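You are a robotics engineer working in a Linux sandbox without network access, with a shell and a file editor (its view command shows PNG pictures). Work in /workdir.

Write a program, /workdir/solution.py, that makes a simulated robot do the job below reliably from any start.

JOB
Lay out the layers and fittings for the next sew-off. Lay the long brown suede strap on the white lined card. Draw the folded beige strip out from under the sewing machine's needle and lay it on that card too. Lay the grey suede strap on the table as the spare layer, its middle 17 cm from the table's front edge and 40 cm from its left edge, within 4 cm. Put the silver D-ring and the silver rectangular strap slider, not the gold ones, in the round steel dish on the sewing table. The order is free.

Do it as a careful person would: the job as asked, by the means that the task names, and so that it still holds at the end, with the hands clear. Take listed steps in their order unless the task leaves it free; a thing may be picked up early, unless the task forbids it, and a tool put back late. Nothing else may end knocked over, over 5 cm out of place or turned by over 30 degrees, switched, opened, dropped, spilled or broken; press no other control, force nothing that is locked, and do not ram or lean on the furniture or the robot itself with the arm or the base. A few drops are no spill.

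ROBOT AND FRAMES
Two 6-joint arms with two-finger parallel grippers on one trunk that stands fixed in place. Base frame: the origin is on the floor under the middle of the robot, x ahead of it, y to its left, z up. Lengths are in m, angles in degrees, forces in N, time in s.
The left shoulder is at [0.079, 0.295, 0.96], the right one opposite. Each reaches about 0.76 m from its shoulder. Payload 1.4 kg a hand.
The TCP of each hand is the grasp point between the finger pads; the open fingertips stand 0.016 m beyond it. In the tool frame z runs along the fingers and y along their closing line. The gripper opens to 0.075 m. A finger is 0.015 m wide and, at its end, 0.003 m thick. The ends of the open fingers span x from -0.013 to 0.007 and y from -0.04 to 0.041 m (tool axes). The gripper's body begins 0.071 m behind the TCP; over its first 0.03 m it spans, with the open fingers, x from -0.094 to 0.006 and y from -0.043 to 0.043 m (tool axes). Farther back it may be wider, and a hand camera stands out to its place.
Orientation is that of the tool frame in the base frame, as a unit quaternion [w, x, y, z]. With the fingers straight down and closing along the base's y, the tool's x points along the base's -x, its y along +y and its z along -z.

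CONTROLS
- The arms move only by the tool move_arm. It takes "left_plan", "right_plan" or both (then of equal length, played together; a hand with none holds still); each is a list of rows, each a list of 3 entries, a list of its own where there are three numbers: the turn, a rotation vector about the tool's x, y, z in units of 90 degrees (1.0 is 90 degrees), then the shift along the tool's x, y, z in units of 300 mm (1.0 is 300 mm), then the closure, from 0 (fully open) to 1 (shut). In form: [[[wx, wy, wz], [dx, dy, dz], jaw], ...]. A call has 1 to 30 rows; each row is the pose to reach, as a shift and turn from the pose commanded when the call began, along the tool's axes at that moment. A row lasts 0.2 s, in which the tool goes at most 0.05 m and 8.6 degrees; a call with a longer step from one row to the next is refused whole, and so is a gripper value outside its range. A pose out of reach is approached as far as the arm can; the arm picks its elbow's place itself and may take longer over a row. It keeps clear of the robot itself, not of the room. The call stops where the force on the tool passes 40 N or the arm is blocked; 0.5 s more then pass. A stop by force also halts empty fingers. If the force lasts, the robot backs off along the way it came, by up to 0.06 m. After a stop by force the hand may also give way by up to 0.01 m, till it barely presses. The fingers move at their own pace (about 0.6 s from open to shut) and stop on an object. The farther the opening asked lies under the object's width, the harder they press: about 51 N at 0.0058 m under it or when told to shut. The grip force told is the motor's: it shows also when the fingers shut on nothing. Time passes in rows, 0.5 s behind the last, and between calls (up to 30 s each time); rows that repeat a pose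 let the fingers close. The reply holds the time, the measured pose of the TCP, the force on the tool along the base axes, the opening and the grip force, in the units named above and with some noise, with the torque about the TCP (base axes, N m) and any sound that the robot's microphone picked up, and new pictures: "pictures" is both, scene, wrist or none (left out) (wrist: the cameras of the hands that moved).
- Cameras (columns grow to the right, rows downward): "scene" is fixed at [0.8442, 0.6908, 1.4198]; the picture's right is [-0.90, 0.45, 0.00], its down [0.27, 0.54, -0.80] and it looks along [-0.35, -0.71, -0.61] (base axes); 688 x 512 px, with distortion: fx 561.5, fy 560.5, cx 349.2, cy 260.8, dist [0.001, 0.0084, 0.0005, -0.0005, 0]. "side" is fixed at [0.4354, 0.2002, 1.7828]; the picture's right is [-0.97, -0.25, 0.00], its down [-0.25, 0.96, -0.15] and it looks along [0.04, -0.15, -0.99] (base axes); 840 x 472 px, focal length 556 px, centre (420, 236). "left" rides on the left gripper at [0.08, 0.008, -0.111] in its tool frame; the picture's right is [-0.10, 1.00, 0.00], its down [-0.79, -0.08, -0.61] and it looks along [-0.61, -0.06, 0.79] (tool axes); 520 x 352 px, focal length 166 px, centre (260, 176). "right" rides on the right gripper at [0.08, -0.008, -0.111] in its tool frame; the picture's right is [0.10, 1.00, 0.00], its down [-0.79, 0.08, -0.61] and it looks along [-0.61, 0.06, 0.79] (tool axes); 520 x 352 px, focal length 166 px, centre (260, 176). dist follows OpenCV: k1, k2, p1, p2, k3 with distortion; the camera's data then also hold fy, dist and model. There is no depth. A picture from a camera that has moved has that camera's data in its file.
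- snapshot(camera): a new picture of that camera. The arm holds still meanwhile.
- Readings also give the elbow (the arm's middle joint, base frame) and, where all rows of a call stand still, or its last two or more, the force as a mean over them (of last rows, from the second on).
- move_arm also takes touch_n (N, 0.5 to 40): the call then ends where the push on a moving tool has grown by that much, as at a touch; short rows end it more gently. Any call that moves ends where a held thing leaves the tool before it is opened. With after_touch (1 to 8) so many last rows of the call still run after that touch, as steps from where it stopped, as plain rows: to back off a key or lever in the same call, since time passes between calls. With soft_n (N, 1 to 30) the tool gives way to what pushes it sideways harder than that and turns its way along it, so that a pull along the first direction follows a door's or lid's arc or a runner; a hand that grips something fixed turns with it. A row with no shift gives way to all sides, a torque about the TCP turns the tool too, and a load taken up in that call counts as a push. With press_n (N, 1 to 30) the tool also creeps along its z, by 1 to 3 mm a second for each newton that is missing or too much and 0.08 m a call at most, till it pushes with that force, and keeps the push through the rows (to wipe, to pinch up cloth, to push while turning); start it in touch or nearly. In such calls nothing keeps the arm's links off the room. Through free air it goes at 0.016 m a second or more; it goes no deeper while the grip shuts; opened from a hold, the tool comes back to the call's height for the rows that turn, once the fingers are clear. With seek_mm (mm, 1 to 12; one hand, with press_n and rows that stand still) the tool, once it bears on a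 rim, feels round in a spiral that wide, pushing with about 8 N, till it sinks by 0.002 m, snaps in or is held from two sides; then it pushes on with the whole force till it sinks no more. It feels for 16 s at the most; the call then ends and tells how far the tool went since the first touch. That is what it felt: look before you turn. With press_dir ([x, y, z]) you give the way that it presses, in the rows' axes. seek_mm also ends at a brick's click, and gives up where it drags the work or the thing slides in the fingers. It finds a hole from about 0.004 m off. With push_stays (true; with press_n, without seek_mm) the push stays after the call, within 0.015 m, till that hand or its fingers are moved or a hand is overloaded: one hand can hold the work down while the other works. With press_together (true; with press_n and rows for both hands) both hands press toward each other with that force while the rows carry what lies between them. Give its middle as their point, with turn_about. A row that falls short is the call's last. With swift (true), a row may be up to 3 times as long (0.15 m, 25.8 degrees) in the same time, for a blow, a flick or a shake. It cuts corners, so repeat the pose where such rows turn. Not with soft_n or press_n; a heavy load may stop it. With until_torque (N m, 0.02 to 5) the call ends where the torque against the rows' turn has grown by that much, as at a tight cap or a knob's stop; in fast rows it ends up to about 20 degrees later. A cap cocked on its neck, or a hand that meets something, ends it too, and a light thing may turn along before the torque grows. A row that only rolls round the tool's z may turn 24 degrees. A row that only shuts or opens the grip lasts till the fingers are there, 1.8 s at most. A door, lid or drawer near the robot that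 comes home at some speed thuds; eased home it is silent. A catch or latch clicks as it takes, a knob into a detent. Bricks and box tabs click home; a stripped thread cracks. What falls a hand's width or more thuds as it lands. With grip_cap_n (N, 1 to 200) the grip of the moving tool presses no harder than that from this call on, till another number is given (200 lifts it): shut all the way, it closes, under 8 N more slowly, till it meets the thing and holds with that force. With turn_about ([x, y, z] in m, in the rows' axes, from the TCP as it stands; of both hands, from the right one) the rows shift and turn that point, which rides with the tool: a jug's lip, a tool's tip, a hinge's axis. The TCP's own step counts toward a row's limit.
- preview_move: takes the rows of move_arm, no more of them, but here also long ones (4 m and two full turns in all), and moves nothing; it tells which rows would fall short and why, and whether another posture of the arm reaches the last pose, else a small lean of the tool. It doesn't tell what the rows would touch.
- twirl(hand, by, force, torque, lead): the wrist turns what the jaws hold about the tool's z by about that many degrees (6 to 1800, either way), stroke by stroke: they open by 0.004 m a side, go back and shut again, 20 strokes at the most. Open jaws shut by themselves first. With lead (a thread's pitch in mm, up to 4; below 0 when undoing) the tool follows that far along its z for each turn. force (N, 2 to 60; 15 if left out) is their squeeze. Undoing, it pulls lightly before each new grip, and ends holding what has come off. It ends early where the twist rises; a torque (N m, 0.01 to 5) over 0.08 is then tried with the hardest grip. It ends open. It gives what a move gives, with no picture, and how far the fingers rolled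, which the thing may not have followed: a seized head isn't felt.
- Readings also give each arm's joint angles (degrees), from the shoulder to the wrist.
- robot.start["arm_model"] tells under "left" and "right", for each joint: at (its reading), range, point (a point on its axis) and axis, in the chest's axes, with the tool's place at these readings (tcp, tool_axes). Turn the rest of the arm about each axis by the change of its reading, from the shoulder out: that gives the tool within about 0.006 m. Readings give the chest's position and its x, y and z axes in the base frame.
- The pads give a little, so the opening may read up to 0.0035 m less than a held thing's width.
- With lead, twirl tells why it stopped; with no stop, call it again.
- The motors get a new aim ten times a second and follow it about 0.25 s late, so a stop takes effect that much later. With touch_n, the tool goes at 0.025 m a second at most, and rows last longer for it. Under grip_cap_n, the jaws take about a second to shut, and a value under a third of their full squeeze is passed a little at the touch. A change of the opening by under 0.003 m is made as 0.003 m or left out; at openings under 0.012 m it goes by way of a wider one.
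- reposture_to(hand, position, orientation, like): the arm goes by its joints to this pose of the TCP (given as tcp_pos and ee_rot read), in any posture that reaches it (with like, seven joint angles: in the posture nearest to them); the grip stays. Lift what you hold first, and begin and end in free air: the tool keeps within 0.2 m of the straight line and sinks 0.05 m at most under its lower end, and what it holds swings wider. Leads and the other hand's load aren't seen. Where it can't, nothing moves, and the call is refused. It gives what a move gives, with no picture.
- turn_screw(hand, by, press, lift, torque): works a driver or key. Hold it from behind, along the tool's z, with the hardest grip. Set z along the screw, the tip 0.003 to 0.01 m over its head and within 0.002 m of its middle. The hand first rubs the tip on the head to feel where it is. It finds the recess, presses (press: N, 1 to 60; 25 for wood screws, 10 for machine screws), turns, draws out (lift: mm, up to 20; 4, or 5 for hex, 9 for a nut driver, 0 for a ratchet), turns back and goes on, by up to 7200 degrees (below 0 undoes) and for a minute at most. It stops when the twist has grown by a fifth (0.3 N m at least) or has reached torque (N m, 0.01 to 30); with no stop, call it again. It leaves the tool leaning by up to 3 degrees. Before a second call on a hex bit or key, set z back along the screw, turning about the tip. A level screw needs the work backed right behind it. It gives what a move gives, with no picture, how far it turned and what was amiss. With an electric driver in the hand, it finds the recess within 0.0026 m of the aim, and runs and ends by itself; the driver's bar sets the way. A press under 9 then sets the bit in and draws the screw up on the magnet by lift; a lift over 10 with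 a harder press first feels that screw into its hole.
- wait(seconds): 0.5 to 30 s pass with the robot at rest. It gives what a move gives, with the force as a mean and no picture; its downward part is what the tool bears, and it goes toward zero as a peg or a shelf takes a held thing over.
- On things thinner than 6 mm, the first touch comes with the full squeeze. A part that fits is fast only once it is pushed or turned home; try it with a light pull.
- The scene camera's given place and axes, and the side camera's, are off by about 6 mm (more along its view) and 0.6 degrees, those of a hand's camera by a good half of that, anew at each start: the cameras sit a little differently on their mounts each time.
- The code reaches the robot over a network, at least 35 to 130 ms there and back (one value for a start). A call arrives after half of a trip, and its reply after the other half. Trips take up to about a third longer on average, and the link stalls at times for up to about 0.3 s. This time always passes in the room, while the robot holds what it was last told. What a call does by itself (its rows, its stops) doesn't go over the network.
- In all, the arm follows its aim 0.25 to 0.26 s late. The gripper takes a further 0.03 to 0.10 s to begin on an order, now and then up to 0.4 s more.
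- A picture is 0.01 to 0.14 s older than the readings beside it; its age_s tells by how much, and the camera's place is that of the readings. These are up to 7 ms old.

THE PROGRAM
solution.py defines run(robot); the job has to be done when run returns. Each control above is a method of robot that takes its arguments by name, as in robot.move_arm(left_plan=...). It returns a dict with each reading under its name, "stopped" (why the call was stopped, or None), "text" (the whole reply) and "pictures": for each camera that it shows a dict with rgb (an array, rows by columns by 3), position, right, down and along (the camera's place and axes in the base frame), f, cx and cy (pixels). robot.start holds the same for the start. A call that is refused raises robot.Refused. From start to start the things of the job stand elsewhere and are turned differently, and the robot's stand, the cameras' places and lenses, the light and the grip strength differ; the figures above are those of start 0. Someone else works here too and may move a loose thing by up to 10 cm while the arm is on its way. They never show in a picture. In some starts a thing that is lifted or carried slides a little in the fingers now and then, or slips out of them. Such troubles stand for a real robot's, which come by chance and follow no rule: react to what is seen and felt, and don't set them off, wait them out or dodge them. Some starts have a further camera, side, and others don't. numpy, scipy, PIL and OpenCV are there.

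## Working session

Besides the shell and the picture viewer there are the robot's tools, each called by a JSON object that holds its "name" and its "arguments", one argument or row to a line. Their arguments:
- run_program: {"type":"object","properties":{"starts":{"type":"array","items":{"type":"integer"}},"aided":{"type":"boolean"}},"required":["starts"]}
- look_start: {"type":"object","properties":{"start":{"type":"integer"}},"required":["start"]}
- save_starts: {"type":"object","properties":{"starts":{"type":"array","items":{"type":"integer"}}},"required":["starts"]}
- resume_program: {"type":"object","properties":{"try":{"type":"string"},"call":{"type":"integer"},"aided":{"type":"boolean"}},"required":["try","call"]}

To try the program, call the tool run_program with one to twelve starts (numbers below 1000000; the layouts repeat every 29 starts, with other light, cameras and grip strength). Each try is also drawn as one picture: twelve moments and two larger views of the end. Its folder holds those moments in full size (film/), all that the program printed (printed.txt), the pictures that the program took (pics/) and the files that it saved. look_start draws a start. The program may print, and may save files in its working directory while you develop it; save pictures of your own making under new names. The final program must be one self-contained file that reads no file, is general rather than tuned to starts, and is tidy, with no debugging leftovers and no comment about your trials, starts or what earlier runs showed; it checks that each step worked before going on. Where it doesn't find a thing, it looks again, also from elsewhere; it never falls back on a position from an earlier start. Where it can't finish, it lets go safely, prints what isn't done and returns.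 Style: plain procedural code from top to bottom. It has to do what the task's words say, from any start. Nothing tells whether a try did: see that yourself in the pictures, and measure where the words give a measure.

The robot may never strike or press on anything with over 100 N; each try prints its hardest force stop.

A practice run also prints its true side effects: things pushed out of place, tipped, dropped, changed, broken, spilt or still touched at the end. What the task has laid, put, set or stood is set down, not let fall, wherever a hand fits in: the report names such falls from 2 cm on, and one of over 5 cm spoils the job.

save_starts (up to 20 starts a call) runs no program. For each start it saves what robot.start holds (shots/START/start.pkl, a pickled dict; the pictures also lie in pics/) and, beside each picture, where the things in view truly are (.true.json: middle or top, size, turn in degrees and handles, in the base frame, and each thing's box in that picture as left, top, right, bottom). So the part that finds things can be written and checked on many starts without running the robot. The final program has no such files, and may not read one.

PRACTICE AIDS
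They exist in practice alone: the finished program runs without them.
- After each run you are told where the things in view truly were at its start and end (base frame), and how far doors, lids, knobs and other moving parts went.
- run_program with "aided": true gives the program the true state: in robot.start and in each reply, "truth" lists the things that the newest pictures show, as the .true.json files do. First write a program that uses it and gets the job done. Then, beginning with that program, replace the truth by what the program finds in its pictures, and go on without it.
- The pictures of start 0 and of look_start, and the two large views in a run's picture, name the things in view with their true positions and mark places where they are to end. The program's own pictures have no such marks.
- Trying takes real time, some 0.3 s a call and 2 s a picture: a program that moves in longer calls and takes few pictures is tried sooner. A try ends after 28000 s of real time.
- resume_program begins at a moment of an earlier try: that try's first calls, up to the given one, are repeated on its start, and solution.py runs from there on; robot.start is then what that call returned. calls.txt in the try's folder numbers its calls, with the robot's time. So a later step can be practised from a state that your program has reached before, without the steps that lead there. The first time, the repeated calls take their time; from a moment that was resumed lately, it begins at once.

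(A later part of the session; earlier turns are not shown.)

```bash
cd /workdir/dev; wc -l p*.py; cat ../runs/023_start198/say.txt | head -120
```

```text
  190 p1_base.py
  328 p2_see.py
  140 p3_cal.py
  226 p4_move.py
  121 p5_plan.py
  381 p6_job.py
   18 perr.py
   11 pics.py
 1415 total
36 miss 0.54
36 strip end [ 0.7181 -0.0448  0.0034] 0.3773221511785526 [ 0.338 -0.662]
36 {'card': array([0.512, 0.092, 2.773]), 'brown strap': array([0.552, 0.214, 0.083]), 'grey strap': array([ 0.529,  0.403, -0.09 ]), 'D-ring': array([ 0.405, -0.148,  1.574]), 'strap slider': array([ 0.532, -0.054,  0.291]), 'dish': array([ 0.542, -0.299,  0.056])}
36 ===== D-ring
36 pinch D-ring right cost 0.0 tilt 5 offset -0.000
39   find right D-ring (array([ 0.405, -0.148,  1.627]), 0.89)
39 pinch D-ring right cost 0.0 tilt 5 offset -0.000
47 touch [-0.001  -0.0001 -0.0004] 1 0.006
48 gap 0.0301 53.7 [-0.0001  0.0014  0.    ]
50   find side dish (array([ 0.49 , -0.31 ,  0.056]), 0.97)
50 lay cost 0.0 tilt 5 heading 350
53   find right dish (array([ 0.49 , -0.31 ,  0.056]), 0.72)
64 touch [-0.0006 -0.0002 -0.0013] 1 0.007
66 release 0.0301 [-0.0009 -0.0002  0.0003]
72   find right dish (array([ 0.49 , -0.31 ,  0.056]), 0.88)
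72   in dish D-ring (array([ 0.487, -0.287,  1.469]), 0.74)
72 ===== strap slider
72 pinch strap slider right cost 0.0 tilt 5 offset -0.000
75   find right strap slider (array([ 0.526, -0.049,  0.291]), 0.8)
75 pinch strap slider right cost 0.0 tilt 5 offset 0.000
76 STOP stopped in row 10 (right hand): the force on the tool passed its limit at 40 N (the readings are from after the stop); the commanded pose is now the measured one
76 SHORT []
76 PRINT Mishap: the right hand was stopped (stopped in row 10 (right hand): the force on the tool passed its limit at 40 N (the readings are from after the stop); the commanded pose is now the measured one).
83   find right strap slider (array([ 0.524, -0.05 ,  0.318]), 0.73)
86   find right strap slider (array([ 0.524, -0.052,  0.318]), 0.79)
89   find right strap slider (array([ 0.526, -0.051,  0.318]), 0.79)
89 ===== strap slider
89 pinch strap slider right cost 0.0 tilt 5 offset 0.000
91 STOP stopped in row 13 (right hand): the force on the tool passed its limit at 40 N (the readings are from after the stop); the commanded pose is now the measured one
91 SHORT []
91 PRINT Mishap: the right hand was stopped (stopped in row 13 (right hand): the force on the tool passed its limit at 40 N (the readings are from after the stop); the commanded pose is now the measured one).
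98   find right strap slider (array([ 0.524, -0.05 ,  0.291]), 0.77)
101   find right strap slider (array([ 0.525, -0.052,  0.318]), 0.77)
104   find right strap slider (array([ 0.526, -0.051,  0.318]), 0.77)
104 ===== strap slider
104 pinch strap slider right cost 0.0 tilt 5 offset 0.000
106 STOP stopped in row 3 (right hand): the force on the tool passed its limit at 40 N (the readings are from after the stop); the commanded pose is now the measured one
106 SHORT []
106 PRINT Mishap: the right hand was stopped (stopped in row 3 (right hand): the force on the tool passed its limit at 40 N (the readings are from after the stop); the commanded pose is now the measured one).
112   find right strap slider (array([ 0.524, -0.05 ,  0.291]), 0.76)
115   find right strap slider (array([ 0.525, -0.053,  0.318]), 0.75)
118   find right strap slider (array([ 0.526, -0.052,  0.291]), 0.81)
118 ===== strap slider
118 pinch strap slider right cost 0.0 tilt 5 offset 0.000
119 STOP stopped in row 19 (right hand): the force on the tool passed its limit at 40 N (the readings are from after the stop); the commanded pose is now the measured one
119 SHORT []
119 PRINT Mishap: the right hand was stopped (stopped in row 19 (right hand): the force on the tool passed its limit at 40 N (the readings are from after the stop); the commanded pose is now the measured one).
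125   find right strap slider (array([ 0.523, -0.05 ,  0.291]), 0.73)
128   find right strap slider (array([ 0.524, -0.053,  0.318]), 0.76)
131   find right strap slider (array([ 0.527, -0.052,  0.291]), 0.78)
131 ===== strap slider
131 pinch strap slider right cost 0.0 tilt 5 offset 0.000
132 STOP stopped in row 16 (right hand): the force on the tool passed its limit at 40 N (the readings are from after the stop); the commanded pose is now the measured one
132 SHORT []
132 PRINT Mishap: the right hand was stopped (stopped in row 16 (right hand): the force on the tool passed its limit at 40 N (the readings are from after the stop); the commanded pose is now the measured one).
139   find right strap slider (array([ 0.523, -0.05 ,  0.318]), 0.71)
142   find right strap slider (array([ 0.523, -0.054,  0.291]), 0.75)
145   find right strap slider (array([ 0.525, -0.051,  0.291]), 0.8)
145 ===== strap slider
145 pinch strap slider right cost 0.0 tilt 5 offset 0.000
149 STOP stopped in row 2 (right hand): the force on the tool passed its limit at 40 N (the readings are from after the stop); the commanded pose is now the measured one
149 SHORT []
149 PRINT Mishap: the right hand was stopped (stopped in row 2 (right hand): the force on the tool passed its limit at 40 N (the readings are from after the stop); the commanded pose is now the measured one).
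152 STOP stopped in row 2 (right hand): the force on the tool passed its limit at 40 N (the readings are from after the stop); the commanded pose is now the measured one
152 SHORT []
152 PRINT Mishap: the right hand was stopped (stopped in row 2 (right hand): the force on the tool passed its limit at 40 N (the readings are from after the stop); the commanded pose is now the measured one).
153 STOP stopped in row 6 (right hand): the force on the tool passed its limit at 40 N (the readings are from after the stop); the commanded pose is now the measured one
153 SHORT []
153 PRINT Mishap: the right hand was stopped (stopped in row 6 (right hand): the force on the tool passed its limit at 40 N (the readings are from after the stop); the commanded pose is now the measured one).
154 STOP stopped in row 5 (right hand): the force on the tool passed its limit at 40 N (the readings are from after the stop); the commanded pose is now the measured one
154 SHORT []
154 PRINT Mishap: the right hand was stopped (stopped in row 5 (right hand): the force on the tool passed its limit at 40 N (the readings are from after the stop); the commanded pose is now the measured one).
155 STOP stopped in row 4 (right hand): the force on the tool passed its limit at 40 N (the readings are from after the stop); the commanded pose is now the measured one
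155 SHORT []
155 PRINT Mishap: the right hand was stopped (stopped in row 4 (right hand): the force on the tool passed its limit at 40 N (the readings are from after the stop); the commanded pose is now the measured one).
159   find right strap slider (array([ 0.521, -0.048,  0.318]), 0.83)
159 ===== beige strip
159 pinch beige strip right cost 0.1 tilt 64 offset -0.051
169 touch [ 0.0016  0.0007 -0.0007] 1 0.011
170 gap 0.0 10.6 [ 0.0022  0.     -0.0011]
170 PRINT Mishap: the fingers missed the beige strip.
175   find scene card (array([0.512, 0.092, 2.773]), 0.96)
175 ===== beige strip
189 strip end [ 0.7181 -0.0448  0.0034] 0.3752869944616397 [ 0.338 -0.662]
189 pinch beige strip right cost 0.1 tilt 64 offset -0.051
201 touch [ 0.0034  0.0016 -0.0001] 1 0.011
202 gap 0.0 9.9 [ 0.0038  0.0004 -0.0005]
202 PRINT Mishap: the fingers missed the beige strip.
207   find scene card (array([0.512, 0.092, 2.773]), 0.96)
207 ===== beige strip
221 strip end [ 0.722  -0.0287  0.0034] 0.3420228714217298 [ 0.342 -0.646]
225   find left beige strip (array([0.693, 0.307, 0.213]), 0.04)
228   find left beige strip (array([0.555, 0.217, 0.056]), 0.0)
231   find left beige strip (array([0.541, 0.217, 0.082]), 0.0)
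234   find left beige strip (array([0.486, 0.195, 0.082]), 0.33)
238   find right beige strip (array([0.735, 0.025, 2.124]), 0.0)
241   find right beige strip (array([ 0.466, -0.398,  1.26 ]), 0.01)
244   find right beige strip (array([ 0.68 , -0.648,  0.658]), 0.03)
247   find right beige strip (array([ 0.699, -0.722,  2.831]), 0.29)
247 PRINT Mishap: the beige strip can't be found.
252   find scene card (array([0.512, 0.092, 2.773]), 0.96)
252 ===== beige strip
265 strip end [ 0.722  -0.0267  0.0034] 0.34381875747338136 [ 0.342 -0.644]
269   find left beige strip (array([0.699, 0.306, 0.265]), 0.02)
272   find left beige strip (array([0.561, 0.219, 0.056]), 0.0)
275   find left beige strip (array([0.551, 0.219, 0.082]), 0.0)
278   find left beige strip (array([0.516, 0.198, 0.056]), 0.36)
278 pinch beige strip left cost 3.0 tilt 5 offset 0.000
281   find left beige strip (array([0.692, 0.16 , 1.627]), 0.09)
283   find scene beige strip (array([0.547, 0.231, 0.082]), 0.5)
284   find side beige strip (array([0.549, 0.209, 0.056]), 0.0)
287   find left beige strip (array([0.537, 0.213, 0.082]), 0.0)
290   find left beige strip (array([0.545, 0.209, 0.082]), 0.0)
293   find left beige strip (array([0.718, 0.04 , 0.736]), 0.08)
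293 pinch beige strip left cost 3.0 tilt 5 offset 0.000
296   find left beige strip (array([0.541, 0.217, 0.082]), 0.0)
298   find scene beige strip (array([0.547, 0.231, 0.082]), 0.51)
299   find side beige strip (array([0.545, 0.209, 0.056]), 0.0)
302   find left beige strip (array([0.539, 0.215, 0.082]), 0.0)
305   find left beige strip (array([0.549, 0.209, 0.082]), 0.0)
```

```bash
cd /workdir/dev; cat p1_base.py p2_see.py
```

```text
"""Lay out the suede layers and the silver fittings on the sewing table.

The hand cameras first survey the table, which also shows how far each hand truly is from its
readings. Each thing is then looked at from close by, pinched, carried low, set down and checked.
Lengths are in m and angles in radians; a "place" is (x, y, yaw) in the base frame.
"""
import cv2
import numpy as np
from scipy.spatial import KDTree
from scipy.spatial.transform import Rotation, Slerp

DEG = np.pi / 180
UP = np.array([0.0, 0.0, 1.0])
HANDS = ("left", "right")

# The table and the things on it. Table axes start at its front left corner, x going back, y left.
TABLE_Z = 0.76
TABLE_SIZE = (0.85, 1.52)
SPARE_SPOT = (0.17, -0.40)
BED_Z = TABLE_Z + 0.061
DISH_RADIUS, DISH_HEIGHT, DISH_FLOOR = 0.075, 0.042, 0.014
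CARD, BROWN, GREY, STRIP = "card", "brown strap", "grey strap", "beige strip"
RING, SLIDER, DISH, TABLE = "D-ring", "strap slider", "dish", "table"
FITTINGS = (RING, SLIDER)
DESTINATION = {RING: DISH, SLIDER: DISH, STRIP: CARD, BROWN: CARD, GREY: TABLE}
COVERS = {CARD: (BROWN, STRIP), BROWN: (STRIP,), STRIP: (BROWN,)}
SIZE = {CARD: (0.127, 0.076), BROWN: (0.150, 0.045), GREY: (0.150, 0.045), STRIP: (0.126, 0.038),
        RING: (0.031, 0.025), SLIDER: (0.036, 0.031), DISH: (0.150, 0.150)}
TOP = {CARD: 0.001, BROWN: 0.002, GREY: 0.002, STRIP: 0.014, RING: 0.002, SLIDER: 0.002, DISH: DISH_HEIGHT, TABLE: 0}

# The sewing machine's bed, head, tension dial and pillar, as boxes (low and high corner) in the axes of
# the strip's near end: x runs along the strip to the needle, z is the height above the floor.
MACHINE = "machine"
MACHINE_BOXES = np.array([[[-0.027, -0.295, 0.76], [0.17, 0.085, BED_Z]], [[0.036, -0.295, 0.875], [0.13, 0.04, 1.15]],
                          [[0.012, -0.055, 0.908], [0.05, -0.021, 0.944]], [[0.002, -0.36, 0.76], [0.13, -0.075, 1.1]]])

# The strip is taken in two steps. Held by its fold, it is slid along the bed till it is clear of the needle;
# then it is pinched on its flat part and lifted off. Each step has the distances from the strip's end that
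# will do, the best tilt of the hand, and the hand's path (how far toward the table's front, how far up).
DRAW = {"depths": np.arange(0, 0.015, 0.002), "tilt": 62 * DEG, "path": ((0.035, 0.016), (0.095, 0.016), (0.070, 0.004))}
LIFT = {"depths": (0.026, 0.030, 0.034), "tilt": 44 * DEG, "path": ((0.02, 0.025), (0.085, 0.031))}

# Brightness, blueness and redness, as logarithms of the ratio to the table top's.
COLOUR = {CARD: (0.10, 0.30, -0.07), BROWN: (-0.78, -0.41, 0.33), GREY: (-0.28, 0.11, -0.02),
          TABLE: (0.7, -0.15, 0.02)}
COLOUR_WEIGHT = np.array([0.6, 2.5, 4.0], np.float32)
SHADOW_PROOF = np.array([[0.35, -0.37, 0], [0, 2.5, 0], [0, 0, 4.0]], np.float32)

LEAST_SCORE = {CARD: 0.3, BROWN: 0.4, GREY: 0.35, STRIP: 0.35, RING: 0.6, SLIDER: 0.6, DISH: 0.55, MACHINE: 0.35}
LEAST_SCORE_IN_DISH = 0.42

# Each hand's survey: a spot's distance from the front edge and from the arm's foot toward the other arm,
# the camera's distance from it, and the hand's heading toward the other arm and its tilt, in degrees.
SURVEY = [(0.10, -0.15, 0.34, -20, 0), (0.12, 0.0, 0.23, 50, 0), (0.10, 0.14, 0.22, -45, 0), (0.12, 0.30, 0.32, 20, 0),
          (0.30, 0.22, 0.36, 10, 20)]

# The shelf that carries the arms (middle, half size), and the hand in tool axes.
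SHELF = np.array([[0.028, 0.0, 0.83], [0.128, 0.43, 0.032]])
CAMERA = np.array([0.08, 0.0, -0.111])
TIP_CORNERS = np.array([[0.0055, -0.0395, 0.016], [0.0055, 0.0395, 0.016]])
TIP = np.array([0.0, 0.0, 0.016])
WRIST = np.array([-0.044, 0.0, -0.183])
FULL_GAP = 0.075
FULL_SQUEEZE, FOLD_SQUEEZE = 200, 6  # in N; the strip's fold is held without crushing it, or it may catch on a finger
TILTS = np.arange(-25, 46, 5) * DEG
PARKED = np.radians([-35, 8, 88, 78, 90, 0])
JOINTS = [0, 1, 3, 4, 5, 6]
FINGER_BALLS = np.array([[-0.003, 0.003, 0.008, 0.009], [-0.007, 0.008, -0.012, 0.015], [-0.015, 0.012, -0.035, 0.021],
                         [-0.005, 0.02, -0.057, 0.018], [-0.042, 0.02, -0.058, 0.02], [-0.08, 0.02, -0.058, 0.018]])
HAND_BALLS = np.array([[-0.015, 0.022, -0.083, 0.026], [-0.073, 0.022, -0.083, 0.026], [-0.044, 0.005, -0.125, 0.034],
                       [0.03, 0.005, -0.125, 0.022], [0.092, 0.008, -0.122, 0.026]])


# ---------------------------------------------------------------- geometry

def turn(vector):
    return Rotation.from_rotvec(vector).as_matrix()


def turn_vector(matrix):
    return Rotation.from_matrix(matrix).as_rotvec()


def wrap(angle, period=2 * np.pi):
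    return (angle + period / 2) % period - period / 2


def axes_of(place):
    return np.array([[np.cos(place[2]), np.sin(place[2])], [-np.sin(place[2]), np.cos(place[2])]])


def to_local(place, xy):
    return (np.asarray(xy)[..., :2] - place[:2]) @ axes_of(place).T


def to_base(place, xy):
    return np.asarray(xy) @ axes_of(place) + place[:2]


def at_height(xy, z):
    xy = np.asarray(xy)[..., :2]
    return np.concatenate([xy, np.broadcast_to(z, xy.shape[:-1])[..., None]], -1)


def box_distance(local, half):
    """Signed distance of points from a box that is centred on the origin."""
    over = np.abs(local) - half
    return np.linalg.norm(np.maximum(over, 0), axis=-1) + np.minimum(over.max(-1), 0)


def inside_table(table, xy):
    """How far points lie inside the table's outline."""
    half = np.array(TABLE_SIZE) / 2
    return -box_distance(to_local(table, xy) - half * [1, -1], half)


def footprint_distance(world, name, xy):
    """Signed distance of points from a thing's outline."""
    local = to_local(world[name], xy)
    return np.linalg.norm(local, axis=-1) - DISH_RADIUS if name == DISH else box_distance(local, np.array(SIZE[name]) / 2)


# ---------------------------------------------------------------- the arms' kinematics

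def read_arm(start, hand):
    """The arm's model in the base frame, with its errors still unknown."""
    model, chest = start["arm_model"][hand], np.array(start["chest position"])
    axes = np.array(model["axis"])[JOINTS]
    return {"at": np.radians(model["at"])[JOINTS], "range": np.radians(model["range"])[JOINTS],
            "point": np.array(model["point"])[JOINTS] + chest,
            "axis": axes / np.linalg.norm(axes, axis=1, keepdims=True),
            "tcp": model["tcp"] + chest, "tool": turn(turn_vector(np.transpose(model["tool_axes"]))),
            "joint error": np.zeros(6), "shift": np.zeros(3), "mount error": np.zeros(3)}


def forward(arm, joints, true=True):
    """TCP, tool axes, joint places and joint axes at rows of joint readings: truly, or as read."""
    change = np.atleast_2d(joints) - arm["at"] + true * arm["joint error"]
    rotation = np.tile(np.eye(3), (len(change), 1, 1))
    shift = np.tile(true * arm["shift"], (len(change), 1))
    points, axes = [], []
    for j in range(6):
        points.append(rotation @ arm["point"][j] + shift)
        axes.append(rotation @ arm["axis"][j])
        rotation = rotation @ turn(change[:, j, None] * arm["axis"][j])
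        shift = points[-1] - rotation @ arm["point"][j]
    return rotation @ arm["tcp"] + shift, rotation @ arm["tool"], np.stack(points, 1), np.stack(axes, 1)


def inverse(arm, tips, tools, joints=None):
    """Joint readings that truly bring the fingertips to these poses, and whether each is reached.

    Where a joint comes to its end, the hand's direction gives way before its place does.
    """
    tools = np.reshape(tools, (-1, 3, 3))
    if joints is None:
        wrists = tips + tools @ WRIST - arm["point"][0]
        joints = np.tile(np.radians([0, 40, 75, 45, 90, 0]), (len(tools), 1))
        joints[:, 0] = np.arctan2(wrists[:, 1], wrists[:, 0]) * arm["axis"][0, 2]
    low, high = arm["range"].T + np.radians([[3, 3, 11, 4, 8, 4], [-3, -3, -12, -4, -8, -4]])
    for _ in range(25):
        tcp, tool, points, axes = forward(arm, joints)
        reached = tcp + tool @ TIP
        miss = np.c_[tips - reached, 0.05 * turn_vector(tools @ tool.transpose(0, 2, 1))]
        jacobian = np.concatenate([np.cross(axes, reached[:, None] - points), 0.05 * axes], 2)
        for _ in range(2):
            step = np.linalg.solve(jacobian @ jacobian.transpose(0, 2, 1) + 1e-4 * np.eye(6), jacobian @ miss[..., None])[..., 0]
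            jacobian[(joints <= low) & (step < 0) | (joints >= high) & (step > 0)] = 0
        joints = np.clip(joints + step / np.maximum(1, 2 * np.abs(step).max(1, keepdims=True)), low, high)
    return joints, np.linalg.norm(miss, axis=1) < 0.0004


def hand_axes(heading, tilt, lean=0.0):
    """Tool axes: fingers down and closing across the heading, then tilted ahead and leant sideways."""
    angles = np.stack(np.broadcast_arrays(heading, lean, -np.asarray(tilt)), -1)
    return Rotation.from_euler("ZXY", angles).as_matrix() @ np.diag([-1.0, 1.0, -1.0])


def body_spheres(arm, joints, gap=FULL_GAP, load=()):
    """Centres and radii of balls that cover the load, hand, forearm and upper arm at rows of joint readings."""
    tcp, tool, points, axes = forward(arm, joints)
    half = np.vstack([FINGER_BALLS + [0, gap / 2, 0, 0], HAND_BALLS])
    balls = np.vstack([*load, half, half * [1, -1, 1, 1]])
    hand = tcp[:, None] + balls[:, :3] @ tool.transpose(0, 2, 1)
    wrist = points[:, 4, None] + axes[:, 4, None] * arm["axis"][0, 2] * np.array([[0.03], [-0.02]])
    share = np.linspace(0, 1, 6)[:, None]
    links = [points[:, j, None] * share + points[:, j + 1, None] * (1 - share) for j in (2, 1)]
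    return np.concatenate([hand, wrist, *links], 1), np.concatenate([balls[:, 3], [0.04] * 2, [0.045] * 12])


# ---------------------------------------------------------------- pictures

def log_colours(rgb):
    logs = np.log(cv2.GaussianBlur(rgb.astype(np.float32), (0, 0), 0.5) + 4)
    bright = logs[..., :2].mean(-1)
    return np.stack([bright, logs[..., 2] - bright, logs[..., 0] - logs[..., 1]], -1)


def develop(world, name, shot):
    """A distortion-free picture, with its colours told relative to the table top's."""
    rgb = np.asarray(shot["rgb"])
    if shot.get("dist") is not None:
        lens = np.array([[shot["f"], 0, shot["cx"] - 0.5], [0, shot.get("fy", shot["f"]), shot["cy"] - 0.5], [0, 0, 1]])
        plain = lens.copy()
        plain[1, 1] = shot["f"]
        maps = cv2.initUndistortRectifyMap(lens, np.array(shot["dist"], float), None, plain, rgb.shape[1::-1], cv2.CV_32FC1)
        rgb = cv2.remap(rgb, *maps, cv2.INTER_LINEAR, borderMode=cv2.BORDER_REPLICATE)
    picture = {"name": name, "f": shot["f"], "centre": np.array([shot["cx"], shot["cy"]]) - 0.5,
               "position": np.array(shot["position"]), "colours": log_colours(rgb),
               "axes": np.column_stack([shot["right"], shot["down"], shot["along"]])}
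    if name in HANDS:
        tcp, tool = read_pose(world, name)
        picture.update(position=(picture["position"] - tcp) @ tool, axes=tool.T @ picture["axes"], joints=joints_of(world, name))
    picture["free"] = free_pixels(world, picture)
    sample = cv2.blur(picture["colours"], (4, 4))[::4, ::4].reshape(-1, 3)
    weight = np.exp(3 * np.minimum(sample[:, 0], np.percentile(sample[:, 0], 90)))
    weight *= picture["free"][::4, ::4].ravel()
    if TABLE in world:
        rows, columns = np.mgrid[:rgb.shape[0]:4, :rgb.shape[1]:4]
        spots = on_plane(camera_of(world, picture), np.c_[columns.ravel(), rows.ravel()], TABLE_Z)
        weight *= 0.02 + (inside_table(world[TABLE], spots) > 0.02) * (to_local(world[TABLE], spots)[:, 0] < 0.3)
    counts, blues, reds = np.histogram2d(sample[:, 1], sample[:, 2], (60, 60), ((-1.2, -0.2), (-0.15, 0.45)), weights=weight)
    blue, red = np.unravel_index(cv2.GaussianBlur(counts, (0, 0), 1.5).argmax(), counts.shape)
    near = (np.abs(sample[:, 1] - blues[blue]) < 0.06) & (np.abs(sample[:, 2] - reds[red]) < 0.04)
    picture["colours"] -= np.average(sample, 0, weights=weight * near + 1e-9).astype(np.float32)
    return picture


def joints_of(world, hand):
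    return np.radians(world["reading"][hand + "_joint angles"])[JOINTS]


def read_pose(world, hand):
    w, x, y, z = world["reading"][hand + "_ee_rot"]
    return np.array(world["reading"][hand + "_tcp_pos"]), Rotation.from_quat([x, y, z, w]).as_matrix()


def free_pixels(world, picture):
    """0 where the robot itself stands in the picture, else 1."""
    camera, free = camera_of(world, picture), np.ones(picture["colours"].shape[:2], np.uint8)
    for hand in HANDS:
        (centres,), radii = body_spheres(world["arms"][hand], joints_of(world, hand), world["reading"][hand + "_finger_gap"])
        for (x, y), depth, radius in zip(project(camera, centres), (centres - camera["position"]) @ camera["axes"][:, 2], radii):
            if depth > 1.5 * radius:
                cv2.circle(free, (int(x), int(y)), int(5 + camera["f"] * radius / depth), 0, -1)
    grid = np.stack(np.meshgrid([-1, 1], np.linspace(-1, 1, 15), [-1, 1]), -1).reshape(-1, 3)
    corners = project(camera, SHELF[0] + grid * (SHELF[1] + 0.01))
    corners = corners[corners[:, 0] > -5000].astype(np.int32)
    if len(corners):
        cv2.fillConvexPoly(free, cv2.convexHull(corners), 0)
    return free


def camera_of(world, picture):
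    """Where the picture's camera truly stood, as far as its errors are known."""
    if picture["name"] in HANDS:
        arm = world["arms"][picture["name"]]
        (tcp,), (rotation,) = forward(arm, picture["joints"])[:2]
        position = tcp + rotation @ (picture["position"] + arm["mount error"])
    else:
        error = world["camera errors"][picture["name"]]
        rotation, position = turn(error[:3]), picture["position"] + error[3:]
    return {"position": position, "axes": rotation @ picture["axes"], "f": picture["f"], "centre": picture["centre"]}


def project(camera, points):
    local = (points - camera["position"]) @ camera["axes"]
    ahead = local[..., 2:] > 0.01
    return np.where(ahead, camera["f"] * local[..., :2] / np.where(ahead, local[..., 2:], 1) + camera["centre"], -1e4)


def on_plane(camera, pixels, z):
    rays = at_height((pixels - camera["centre"]) / camera["f"], 1.0) @ camera["axes"].T
    length = (z - camera["position"][2]) / np.minimum(rays[..., 2], -1e-3)
    return camera["position"] + rays * length[..., None]


def sample_at(picture, pixels):
    """The colours at a grid of pixels, and whether each lies in the picture and clear of the robot."""
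    pixels = np.clip(pixels, -1e4, 1e4).astype(np.float32)
    colours = cv2.remap(picture["colours"], pixels, None, cv2.INTER_LINEAR, borderMode=cv2.BORDER_REPLICATE)
    return colours, cv2.remap(picture["free"], pixels, None, cv2.INTER_NEAREST) > 0


def top_view(world, picture, frame, low, high, step, z):
    """The picture laid onto a level plane: columns run along the frame's x, rows along its y."""
    camera = camera_of(world, picture)
    local = np.stack(np.meshgrid(np.arange(low[0], high[0], step), np.arange(low[1], high[1], step)), -1)
    points = at_height(to_base(frame, local), z)
    colours, seen = sample_at(picture, project(camera, points))
    seen &= pixel_size(camera, points) < 0.012
    return {"colours": colours, "shaded": colours, "seen": seen, "points": points, "step": step, "yaw": frame[2], "camera": camera}


def pixel_size(camera, points):
    """The length of level ground that one pixel covers at these points."""
    rays = points - camera["position"]
    depth = np.maximum(rays @ camera["axes"][:, 2], 1e-3)
    return depth / camera["f"] * np.sqrt(np.linalg.norm(rays, axis=-1) / np.abs(rays[..., 2]))


def smooth(image, sigma):
    """A wide Gaussian blur, done at a smaller size."""
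    small = cv2.resize(image, None, fx=min(1, 3 / sigma), fy=min(1, 3 / sigma), interpolation=cv2.INTER_AREA)
    return cv2.resize(cv2.GaussianBlur(small, (0, 0), min(sigma, 3)), image.shape[1::-1])


def table_view(world, picture, near, reach, step, z):
    """A top view round a spot, or of the table's front half, with shading and shadows taken out."""
    table = world[TABLE]
    middle = (0.22, -0.64) if near is None else to_local(table, near)
    half = np.array((0.26, 0.66) if near is None else (reach, reach))
    view = top_view(world, picture, table, middle - half, middle + half, step, z)
    colours, shade = view["colours"], 0
    view["seen"] &= inside_table(table, view["points"]) > -0.8 * (z - TABLE_Z)
    for low, high in (((-0.7, -0.15, -0.04), (0.3, 0.07, 0.05)), ((-0.15, -0.05, -0.025), (0.2, 0.04, 0.025))):
        bare = view["seen"] & ((cv2.blur(colours - shade, (3, 3)) > low) & (cv2.blur(colours - shade, (3, 3)) < high)).all(-1)
        weight = bare.astype(np.float32)
        shade = smooth(colours * weight[..., None], 0.025 / step) / (smooth(weight, 0.025 / step)[..., None] + 0.005)
    view["colours"] = colours - shade
    return view


# ---------------------------------------------------------------- finding things

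def is_bare(colours):
    return ((colours > (-0.5, -0.12, -0.06)) & (colours < (0.4, 0.1, 0.06))).all(-1)


def best_fit(view, evidence, shape, reach, period, last=None):
    """Slide and turn a shape over the evidence; gives the best place, or the last if nearly as good, and its score."""
    size = int(reach / view["step"])
    grid = np.stack(np.meshgrid(*[np.arange(-size, size + 1) * view["step"]] * 2), -1)
    padded = np.pad(evidence.astype(np.float32), size)
    angles, corner = np.arange(0, period, 12 * DEG), np.zeros(2, int)
    for _ in range(2):
        scores = np.array([cv2.matchTemplate(padded, shape(to_local(np.array([0, 0, a]), grid)).astype(np.float32), cv2.TM_CCORR)
                           for a in angles])
        best, *cell = np.unravel_index(scores.argmax(), scores.shape)
        place = np.append(view["points"][tuple(corner + cell)][:2], angles[best] + view["yaw"])
        corner = np.maximum(np.array(cell) - 6, 0)
        padded = padded[corner[0]:cell[0] + 7 + 2 * size, corner[1]:cell[1] + 7 + 2 * size]
        angles = angles[best] + np.arange(-9, 9.1, 1.5) * DEG
    if last is not None and (shape(to_local(last, view["points"])) * evidence).sum() > scores.max() - 0.12:
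        place = last
    return place, float(scores.max())


def colour_evidence(view, name):
    """1 where the view has the thing's colour, -1 on bare table, 0 where something else hides both."""
    colours = cv2.GaussianBlur(view["shaded" if name == STRIP else "colours"], (0, 0), 0.002 / view["step"])
    if name == STRIP:
        pink = colours[..., 2] + 0.3 * colours[..., 1]
        return np.clip(pink / 0.012 - 1.6, -1, 1) * (pink < 0.11) * (colours[..., 0] > -0.9) * (colours[..., 1] < 0.08) * view["seen"]
    colours, wanted = colours @ SHADOW_PROOF, COLOUR[name] @ SHADOW_PROOF
    share = colours @ wanted / (wanted @ wanted)
    apart = np.linalg.norm(colours - np.clip(share, 0, 1.1)[..., None] * wanted, axis=-1)
    return np.clip(4 * share - 2, -1, 1) * (apart < 0.1 + 0.2 * np.linalg.norm(wanted)) * view["seen"]


def find_sheet(world, picture, name, near=None):
    """The card or a layer: a rectangle of its own colour, in part hidden by the layers that may lie on it."""
    view = table_view(world, picture, near, 0.2, 0.003 if near is None else 0.002, TABLE_Z + TOP[name])
    view["seen"] &= ~behind_dish(world, view)
    evidence, half = colour_evidence(view, name), np.array(SIZE[name]) / 2
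    if name == STRIP:
        evidence = evidence * ~on_offcuts(world, view)
    own, covered = evidence > 0.5, np.zeros(evidence.shape, bool)
    for cover in COVERS.get(name, ()):
        if near is not None and cover in world:
            covered |= ~own & (colour_evidence(view, cover) > 0) & (footprint_distance(world, cover, view["points"]) < 0.04)

    def shape(local):
        distance = box_distance(local, half)
        return np.clip(0.5 - distance / view["step"], 0, 1) * view["step"] ** 2 / (4 * half.prod())

    place, score = best_fit(view, np.where(covered, 0.05, evidence), shape, 0.085, np.pi, world.get(name) if name == CARD else None)
    local = to_local(place, view["points"])
    distance = box_distance(local, half)
    inner, lane = distance < 0, own & (box_distance(local, half * [2, 1]) < 0)
    if not (own & inner).any():
        return {"place": place, "score": 0.0}
    if name == STRIP:  # its end curls up, so it looks longer than it is
        place[:2] = to_base(place, (local[lane][:, 0].mean(), 0))
    score = (score + 0.45 * covered[inner].mean()) / max(view["seen"][inner].mean(), 0.6)
    score -= own[(distance > 0.008) & (distance < 0.02)].mean()
    return {"place": place, "score": float(min(score, 0.25 + 5 * own[inner].mean()))}


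def behind_dish(world, view):
    """Where the dish stands in a view, or hides what is behind it."""
    if DISH not in world:
        return np.zeros(view["seen"].shape, bool)
    rays = view["camera"]["position"] - view["points"]
    rim = view["points"] + rays * (TABLE_Z + DISH_HEIGHT - view["points"][..., 2:]) / rays[..., 2:]
    return np.minimum(footprint_distance(world, DISH, rim), footprint_distance(world, DISH, view["points"]) + 0.015) < 0


def find_offcuts(world, pictures):
    """The spots of the table on which other beige suede lies."""
    views = [table_view(world, picture, None, 0, 0.004, TABLE_Z + TOP[BROWN]) for picture in pictures]
    evidence = sum(colour_evidence(view, STRIP) / pixel_size(view["camera"], view["points"]) ** 2 for view in views)
    return views[0]["points"][cv2.medianBlur((evidence > 0).astype(np.uint8), 3) > 0][:, :2]


def on_offcuts(world, view):
    return KDTree(np.vstack([world["offcuts"], (0, 0)])).query(view["points"][..., :2], distance_upper_bound=0.01)[0] < 0.01


def find_strip_end(world, pictures):
    """The strip's near end: beige at the height of the machine's bed in all the pictures, with the olive bed round it.

    Views from low in front count less, as they tell its distance badly; those past the machine's head don't count.
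    """
    table, step, suede, around, total = world[TABLE], 0.002, 0, 0, 0.005
    for picture in pictures:
        view = top_view(world, picture, table, (0.2, -1.3), (0.6, -0.2), step, BED_Z + 0.0075)
        rays = view["camera"]["position"] - view["points"]
        back, left = np.moveaxis(rays[..., :2] @ axes_of(table).T / rays[..., 2:], -1, 0)
        weight = view["seen"] * (back < np.maximum(0.03, 0.9 * left)) / (1 + 4 * back ** 2)
        weight = weight * np.minimum(1, 0.002 / pixel_size(view["camera"], view["points"])) ** 2
        beige = np.maximum(colour_evidence(view, STRIP), 0) * np.clip(5 * view["colours"][..., 0] + 2.2, 0, 1)
        olive = np.clip(-10 * cv2.blur(view["colours"], (3, 3))[..., 1] - 0.5, 0.3, 1)
        suede, around, total = suede + weight * beige, around + weight * (1 - beige) * olive, total + weight
    x, y = np.meshgrid(*[np.arange(-0.07, 0.0701, step)] * 2)
    lane = np.abs(y) < SIZE[STRIP][1] / 2
    inner, ahead = lane & (x >= 0) & (x < 0.04), lane & (x < -0.01)
    outer = (x > -0.018) & (x < 0.03) & (np.abs(y) < 0.04) & ~inner
    shares = [cv2.filter2D(image / total, -1, mask / mask.sum()) for image, mask in ((suede, inner), (around, outer), (suede, ahead))]
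    scores = shares[0] * shares[1] * (1 - shares[2]) ** 2
    if MACHINE in world:
        scores *= box_distance(to_local(world[MACHINE], view["points"]) + (0.03, 0), (0.06, 0.04)) < 0
    cell = np.unravel_index(scores.argmax(), scores.shape)
    return {"place": np.append(view["points"][cell][:2], table[2]), "score": scores[cell]}


def find_dish(world, picture, near=None):
    """The dish: a disc of bare steel at the height of its rim."""
    view = table_view(world, picture, near, 0.25, 0.003, TABLE_Z + DISH_HEIGHT)
    bright, blue, red = np.moveaxis(cv2.GaussianBlur(view["colours"], (0, 0), 1.0), -1, 0)
    steel = (blue > 0.09) & (red < 0.05) & (bright > -1.3)
    bare = (blue < 0.06) & (bright > -0.6)
    evidence = (steel * 1.0 - bare) * view["seen"]

    def shape(local):
        radius = np.linalg.norm(local, axis=-1)
        disc, rim = radius < DISH_RADIUS - 0.002, (radius > DISH_RADIUS + 0.003) & (radius < DISH_RADIUS + 0.02)
        return 0.7 * disc / disc.sum() - 0.3 * rim / rim.sum()

    place, score = best_fit(view, evidence, shape, 0.1, 0.1, world.get(DISH) if near is not None else None)
    return {"place": place, "score": score}


def wire_distance(name, local):
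    """Distance from the middle line of a fitting's wire."""
    x, y = local[..., 0], local[..., 1]
    if name == SLIDER:
        frame = np.abs(box_distance(local, np.array([0.0122, 0.0097])) - 0.004)
        return np.minimum(frame, np.hypot(x, np.maximum(np.abs(y) - 0.0137, 0)))
    bow = np.hypot(x, np.maximum(y + 0.003, 0)) - 0.0138
    return np.abs(np.maximum(bow, -0.0107 - y))


def fit_wire(view, evidence, name):
    """The place where a fitting's wire suits a small view best, and the correlation there."""
    blur = float(np.hypot(0.0014, 0.7 * pixel_size(view["camera"], view["points"].mean((0, 1)))))

    def shape(local):
        wire, disc = np.exp(-0.5 * (wire_distance(name, local) / blur) ** 2), np.linalg.norm(local, axis=-1) < 0.025
        wire = (wire - wire[disc].mean()) * disc
        return wire / np.linalg.norm(wire)

    place, score = best_fit(view, evidence, shape, 0.025, 2 * np.pi if name == RING else np.pi)
    patch = evidence[np.linalg.norm(to_local(place, view["points"]), axis=-1) < 0.025]
    return {"place": place, "score": float(score / (np.linalg.norm(patch - patch.mean()) + 0.3))}


def find_fittings(world, picture, near=None):
    """The best silver D-ring and the best silver slider on the table, by name. Gold is told by being much yellower."""
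    view = table_view(world, picture, near, 0.14, 0.001, TABLE_Z + TOP[RING])
    levels = np.clip(view["colours"] * 100 + 160, 0, 255).astype(np.uint8)
    apart = (levels - cv2.medianBlur(levels, 21).astype(np.float32)) / 100
    evidence = np.minimum(np.abs(apart[..., 0]) + 1.5 * np.maximum(apart[..., 1], 0), 0.5) * view["seen"]
    radius = np.hypot(*np.meshgrid(*[np.arange(-28, 29) * 0.001] * 2))
    hoop, around = (radius > 0.009) & (radius < 0.019), (radius > 0.022) & (radius < 0.028)
    promise = cv2.filter2D(evidence, -1, hoop / hoop.sum()) - cv2.filter2D(evidence, -1, around / around.sum())
    bare = view["seen"] & is_bare(cv2.blur(view["colours"], (5, 5)))
    promise[cv2.filter2D(bare.astype(np.float32), -1, around / around.sum()) < 0.45] = 0
    promise[pixel_size(view["camera"], view["points"]) > 0.0025] = 0
    found = {}
    for _ in range(6):
        row, column = np.unravel_index(promise.argmax(), promise.shape)
        if promise[row, column] < 0.005:
            break
        cv2.circle(promise, (int(column), int(row)), 22, 0, -1)
        window = np.s_[max(row - 32, 0):row + 33, max(column - 32, 0):column + 33]
        fits = {name: fit_wire(dict(view, points=view["points"][window]), evidence[window], name) for name in FITTINGS}
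        name = max(fits, key=lambda key: fits[key]["score"])
        wire = wire_distance(name, to_local(fits[name]["place"], view["points"][window])) < 0.003
        say("CAND", name, fits[name], view["colours"][window][wire].mean(0), pixel_size(view["camera"], view["points"][row, column])) if "cands" in world else 0
        bright, blue, _ = view["colours"][window][wire].mean(0)
        if bright > -0.8 and blue > -0.05 and (name not in found or fits[name]["score"] > found[name]["score"]):
            found[name] = fits[name]
    return found


def find_in_dish(world, picture, name):
    """A fitting on the dish's shiny floor, apart from the other fitting: thin lines, be they bright or dark."""
    view = table_view(world, picture, world[DISH], 0.08, 0.001, TABLE_Z + DISH_FLOOR + TOP[name])
    bright, disc = view["colours"][..., 0].copy(), cv2.getStructuringElement(cv2.MORPH_ELLIPSE, (7, 7))
    lines = cv2.morphologyEx(bright, cv2.MORPH_CLOSE, disc) - cv2.morphologyEx(bright, cv2.MORPH_OPEN, disc)
    floor = view["seen"] & (footprint_distance(world, DISH, view["points"]) < -0.016)
    other = FITTINGS[name == RING]
    if other in world:
        floor &= footprint_distance(world, other, view["points"]) > 0.003
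    return fit_wire(view, np.minimum(lines, 0.4) * floor, name)
```

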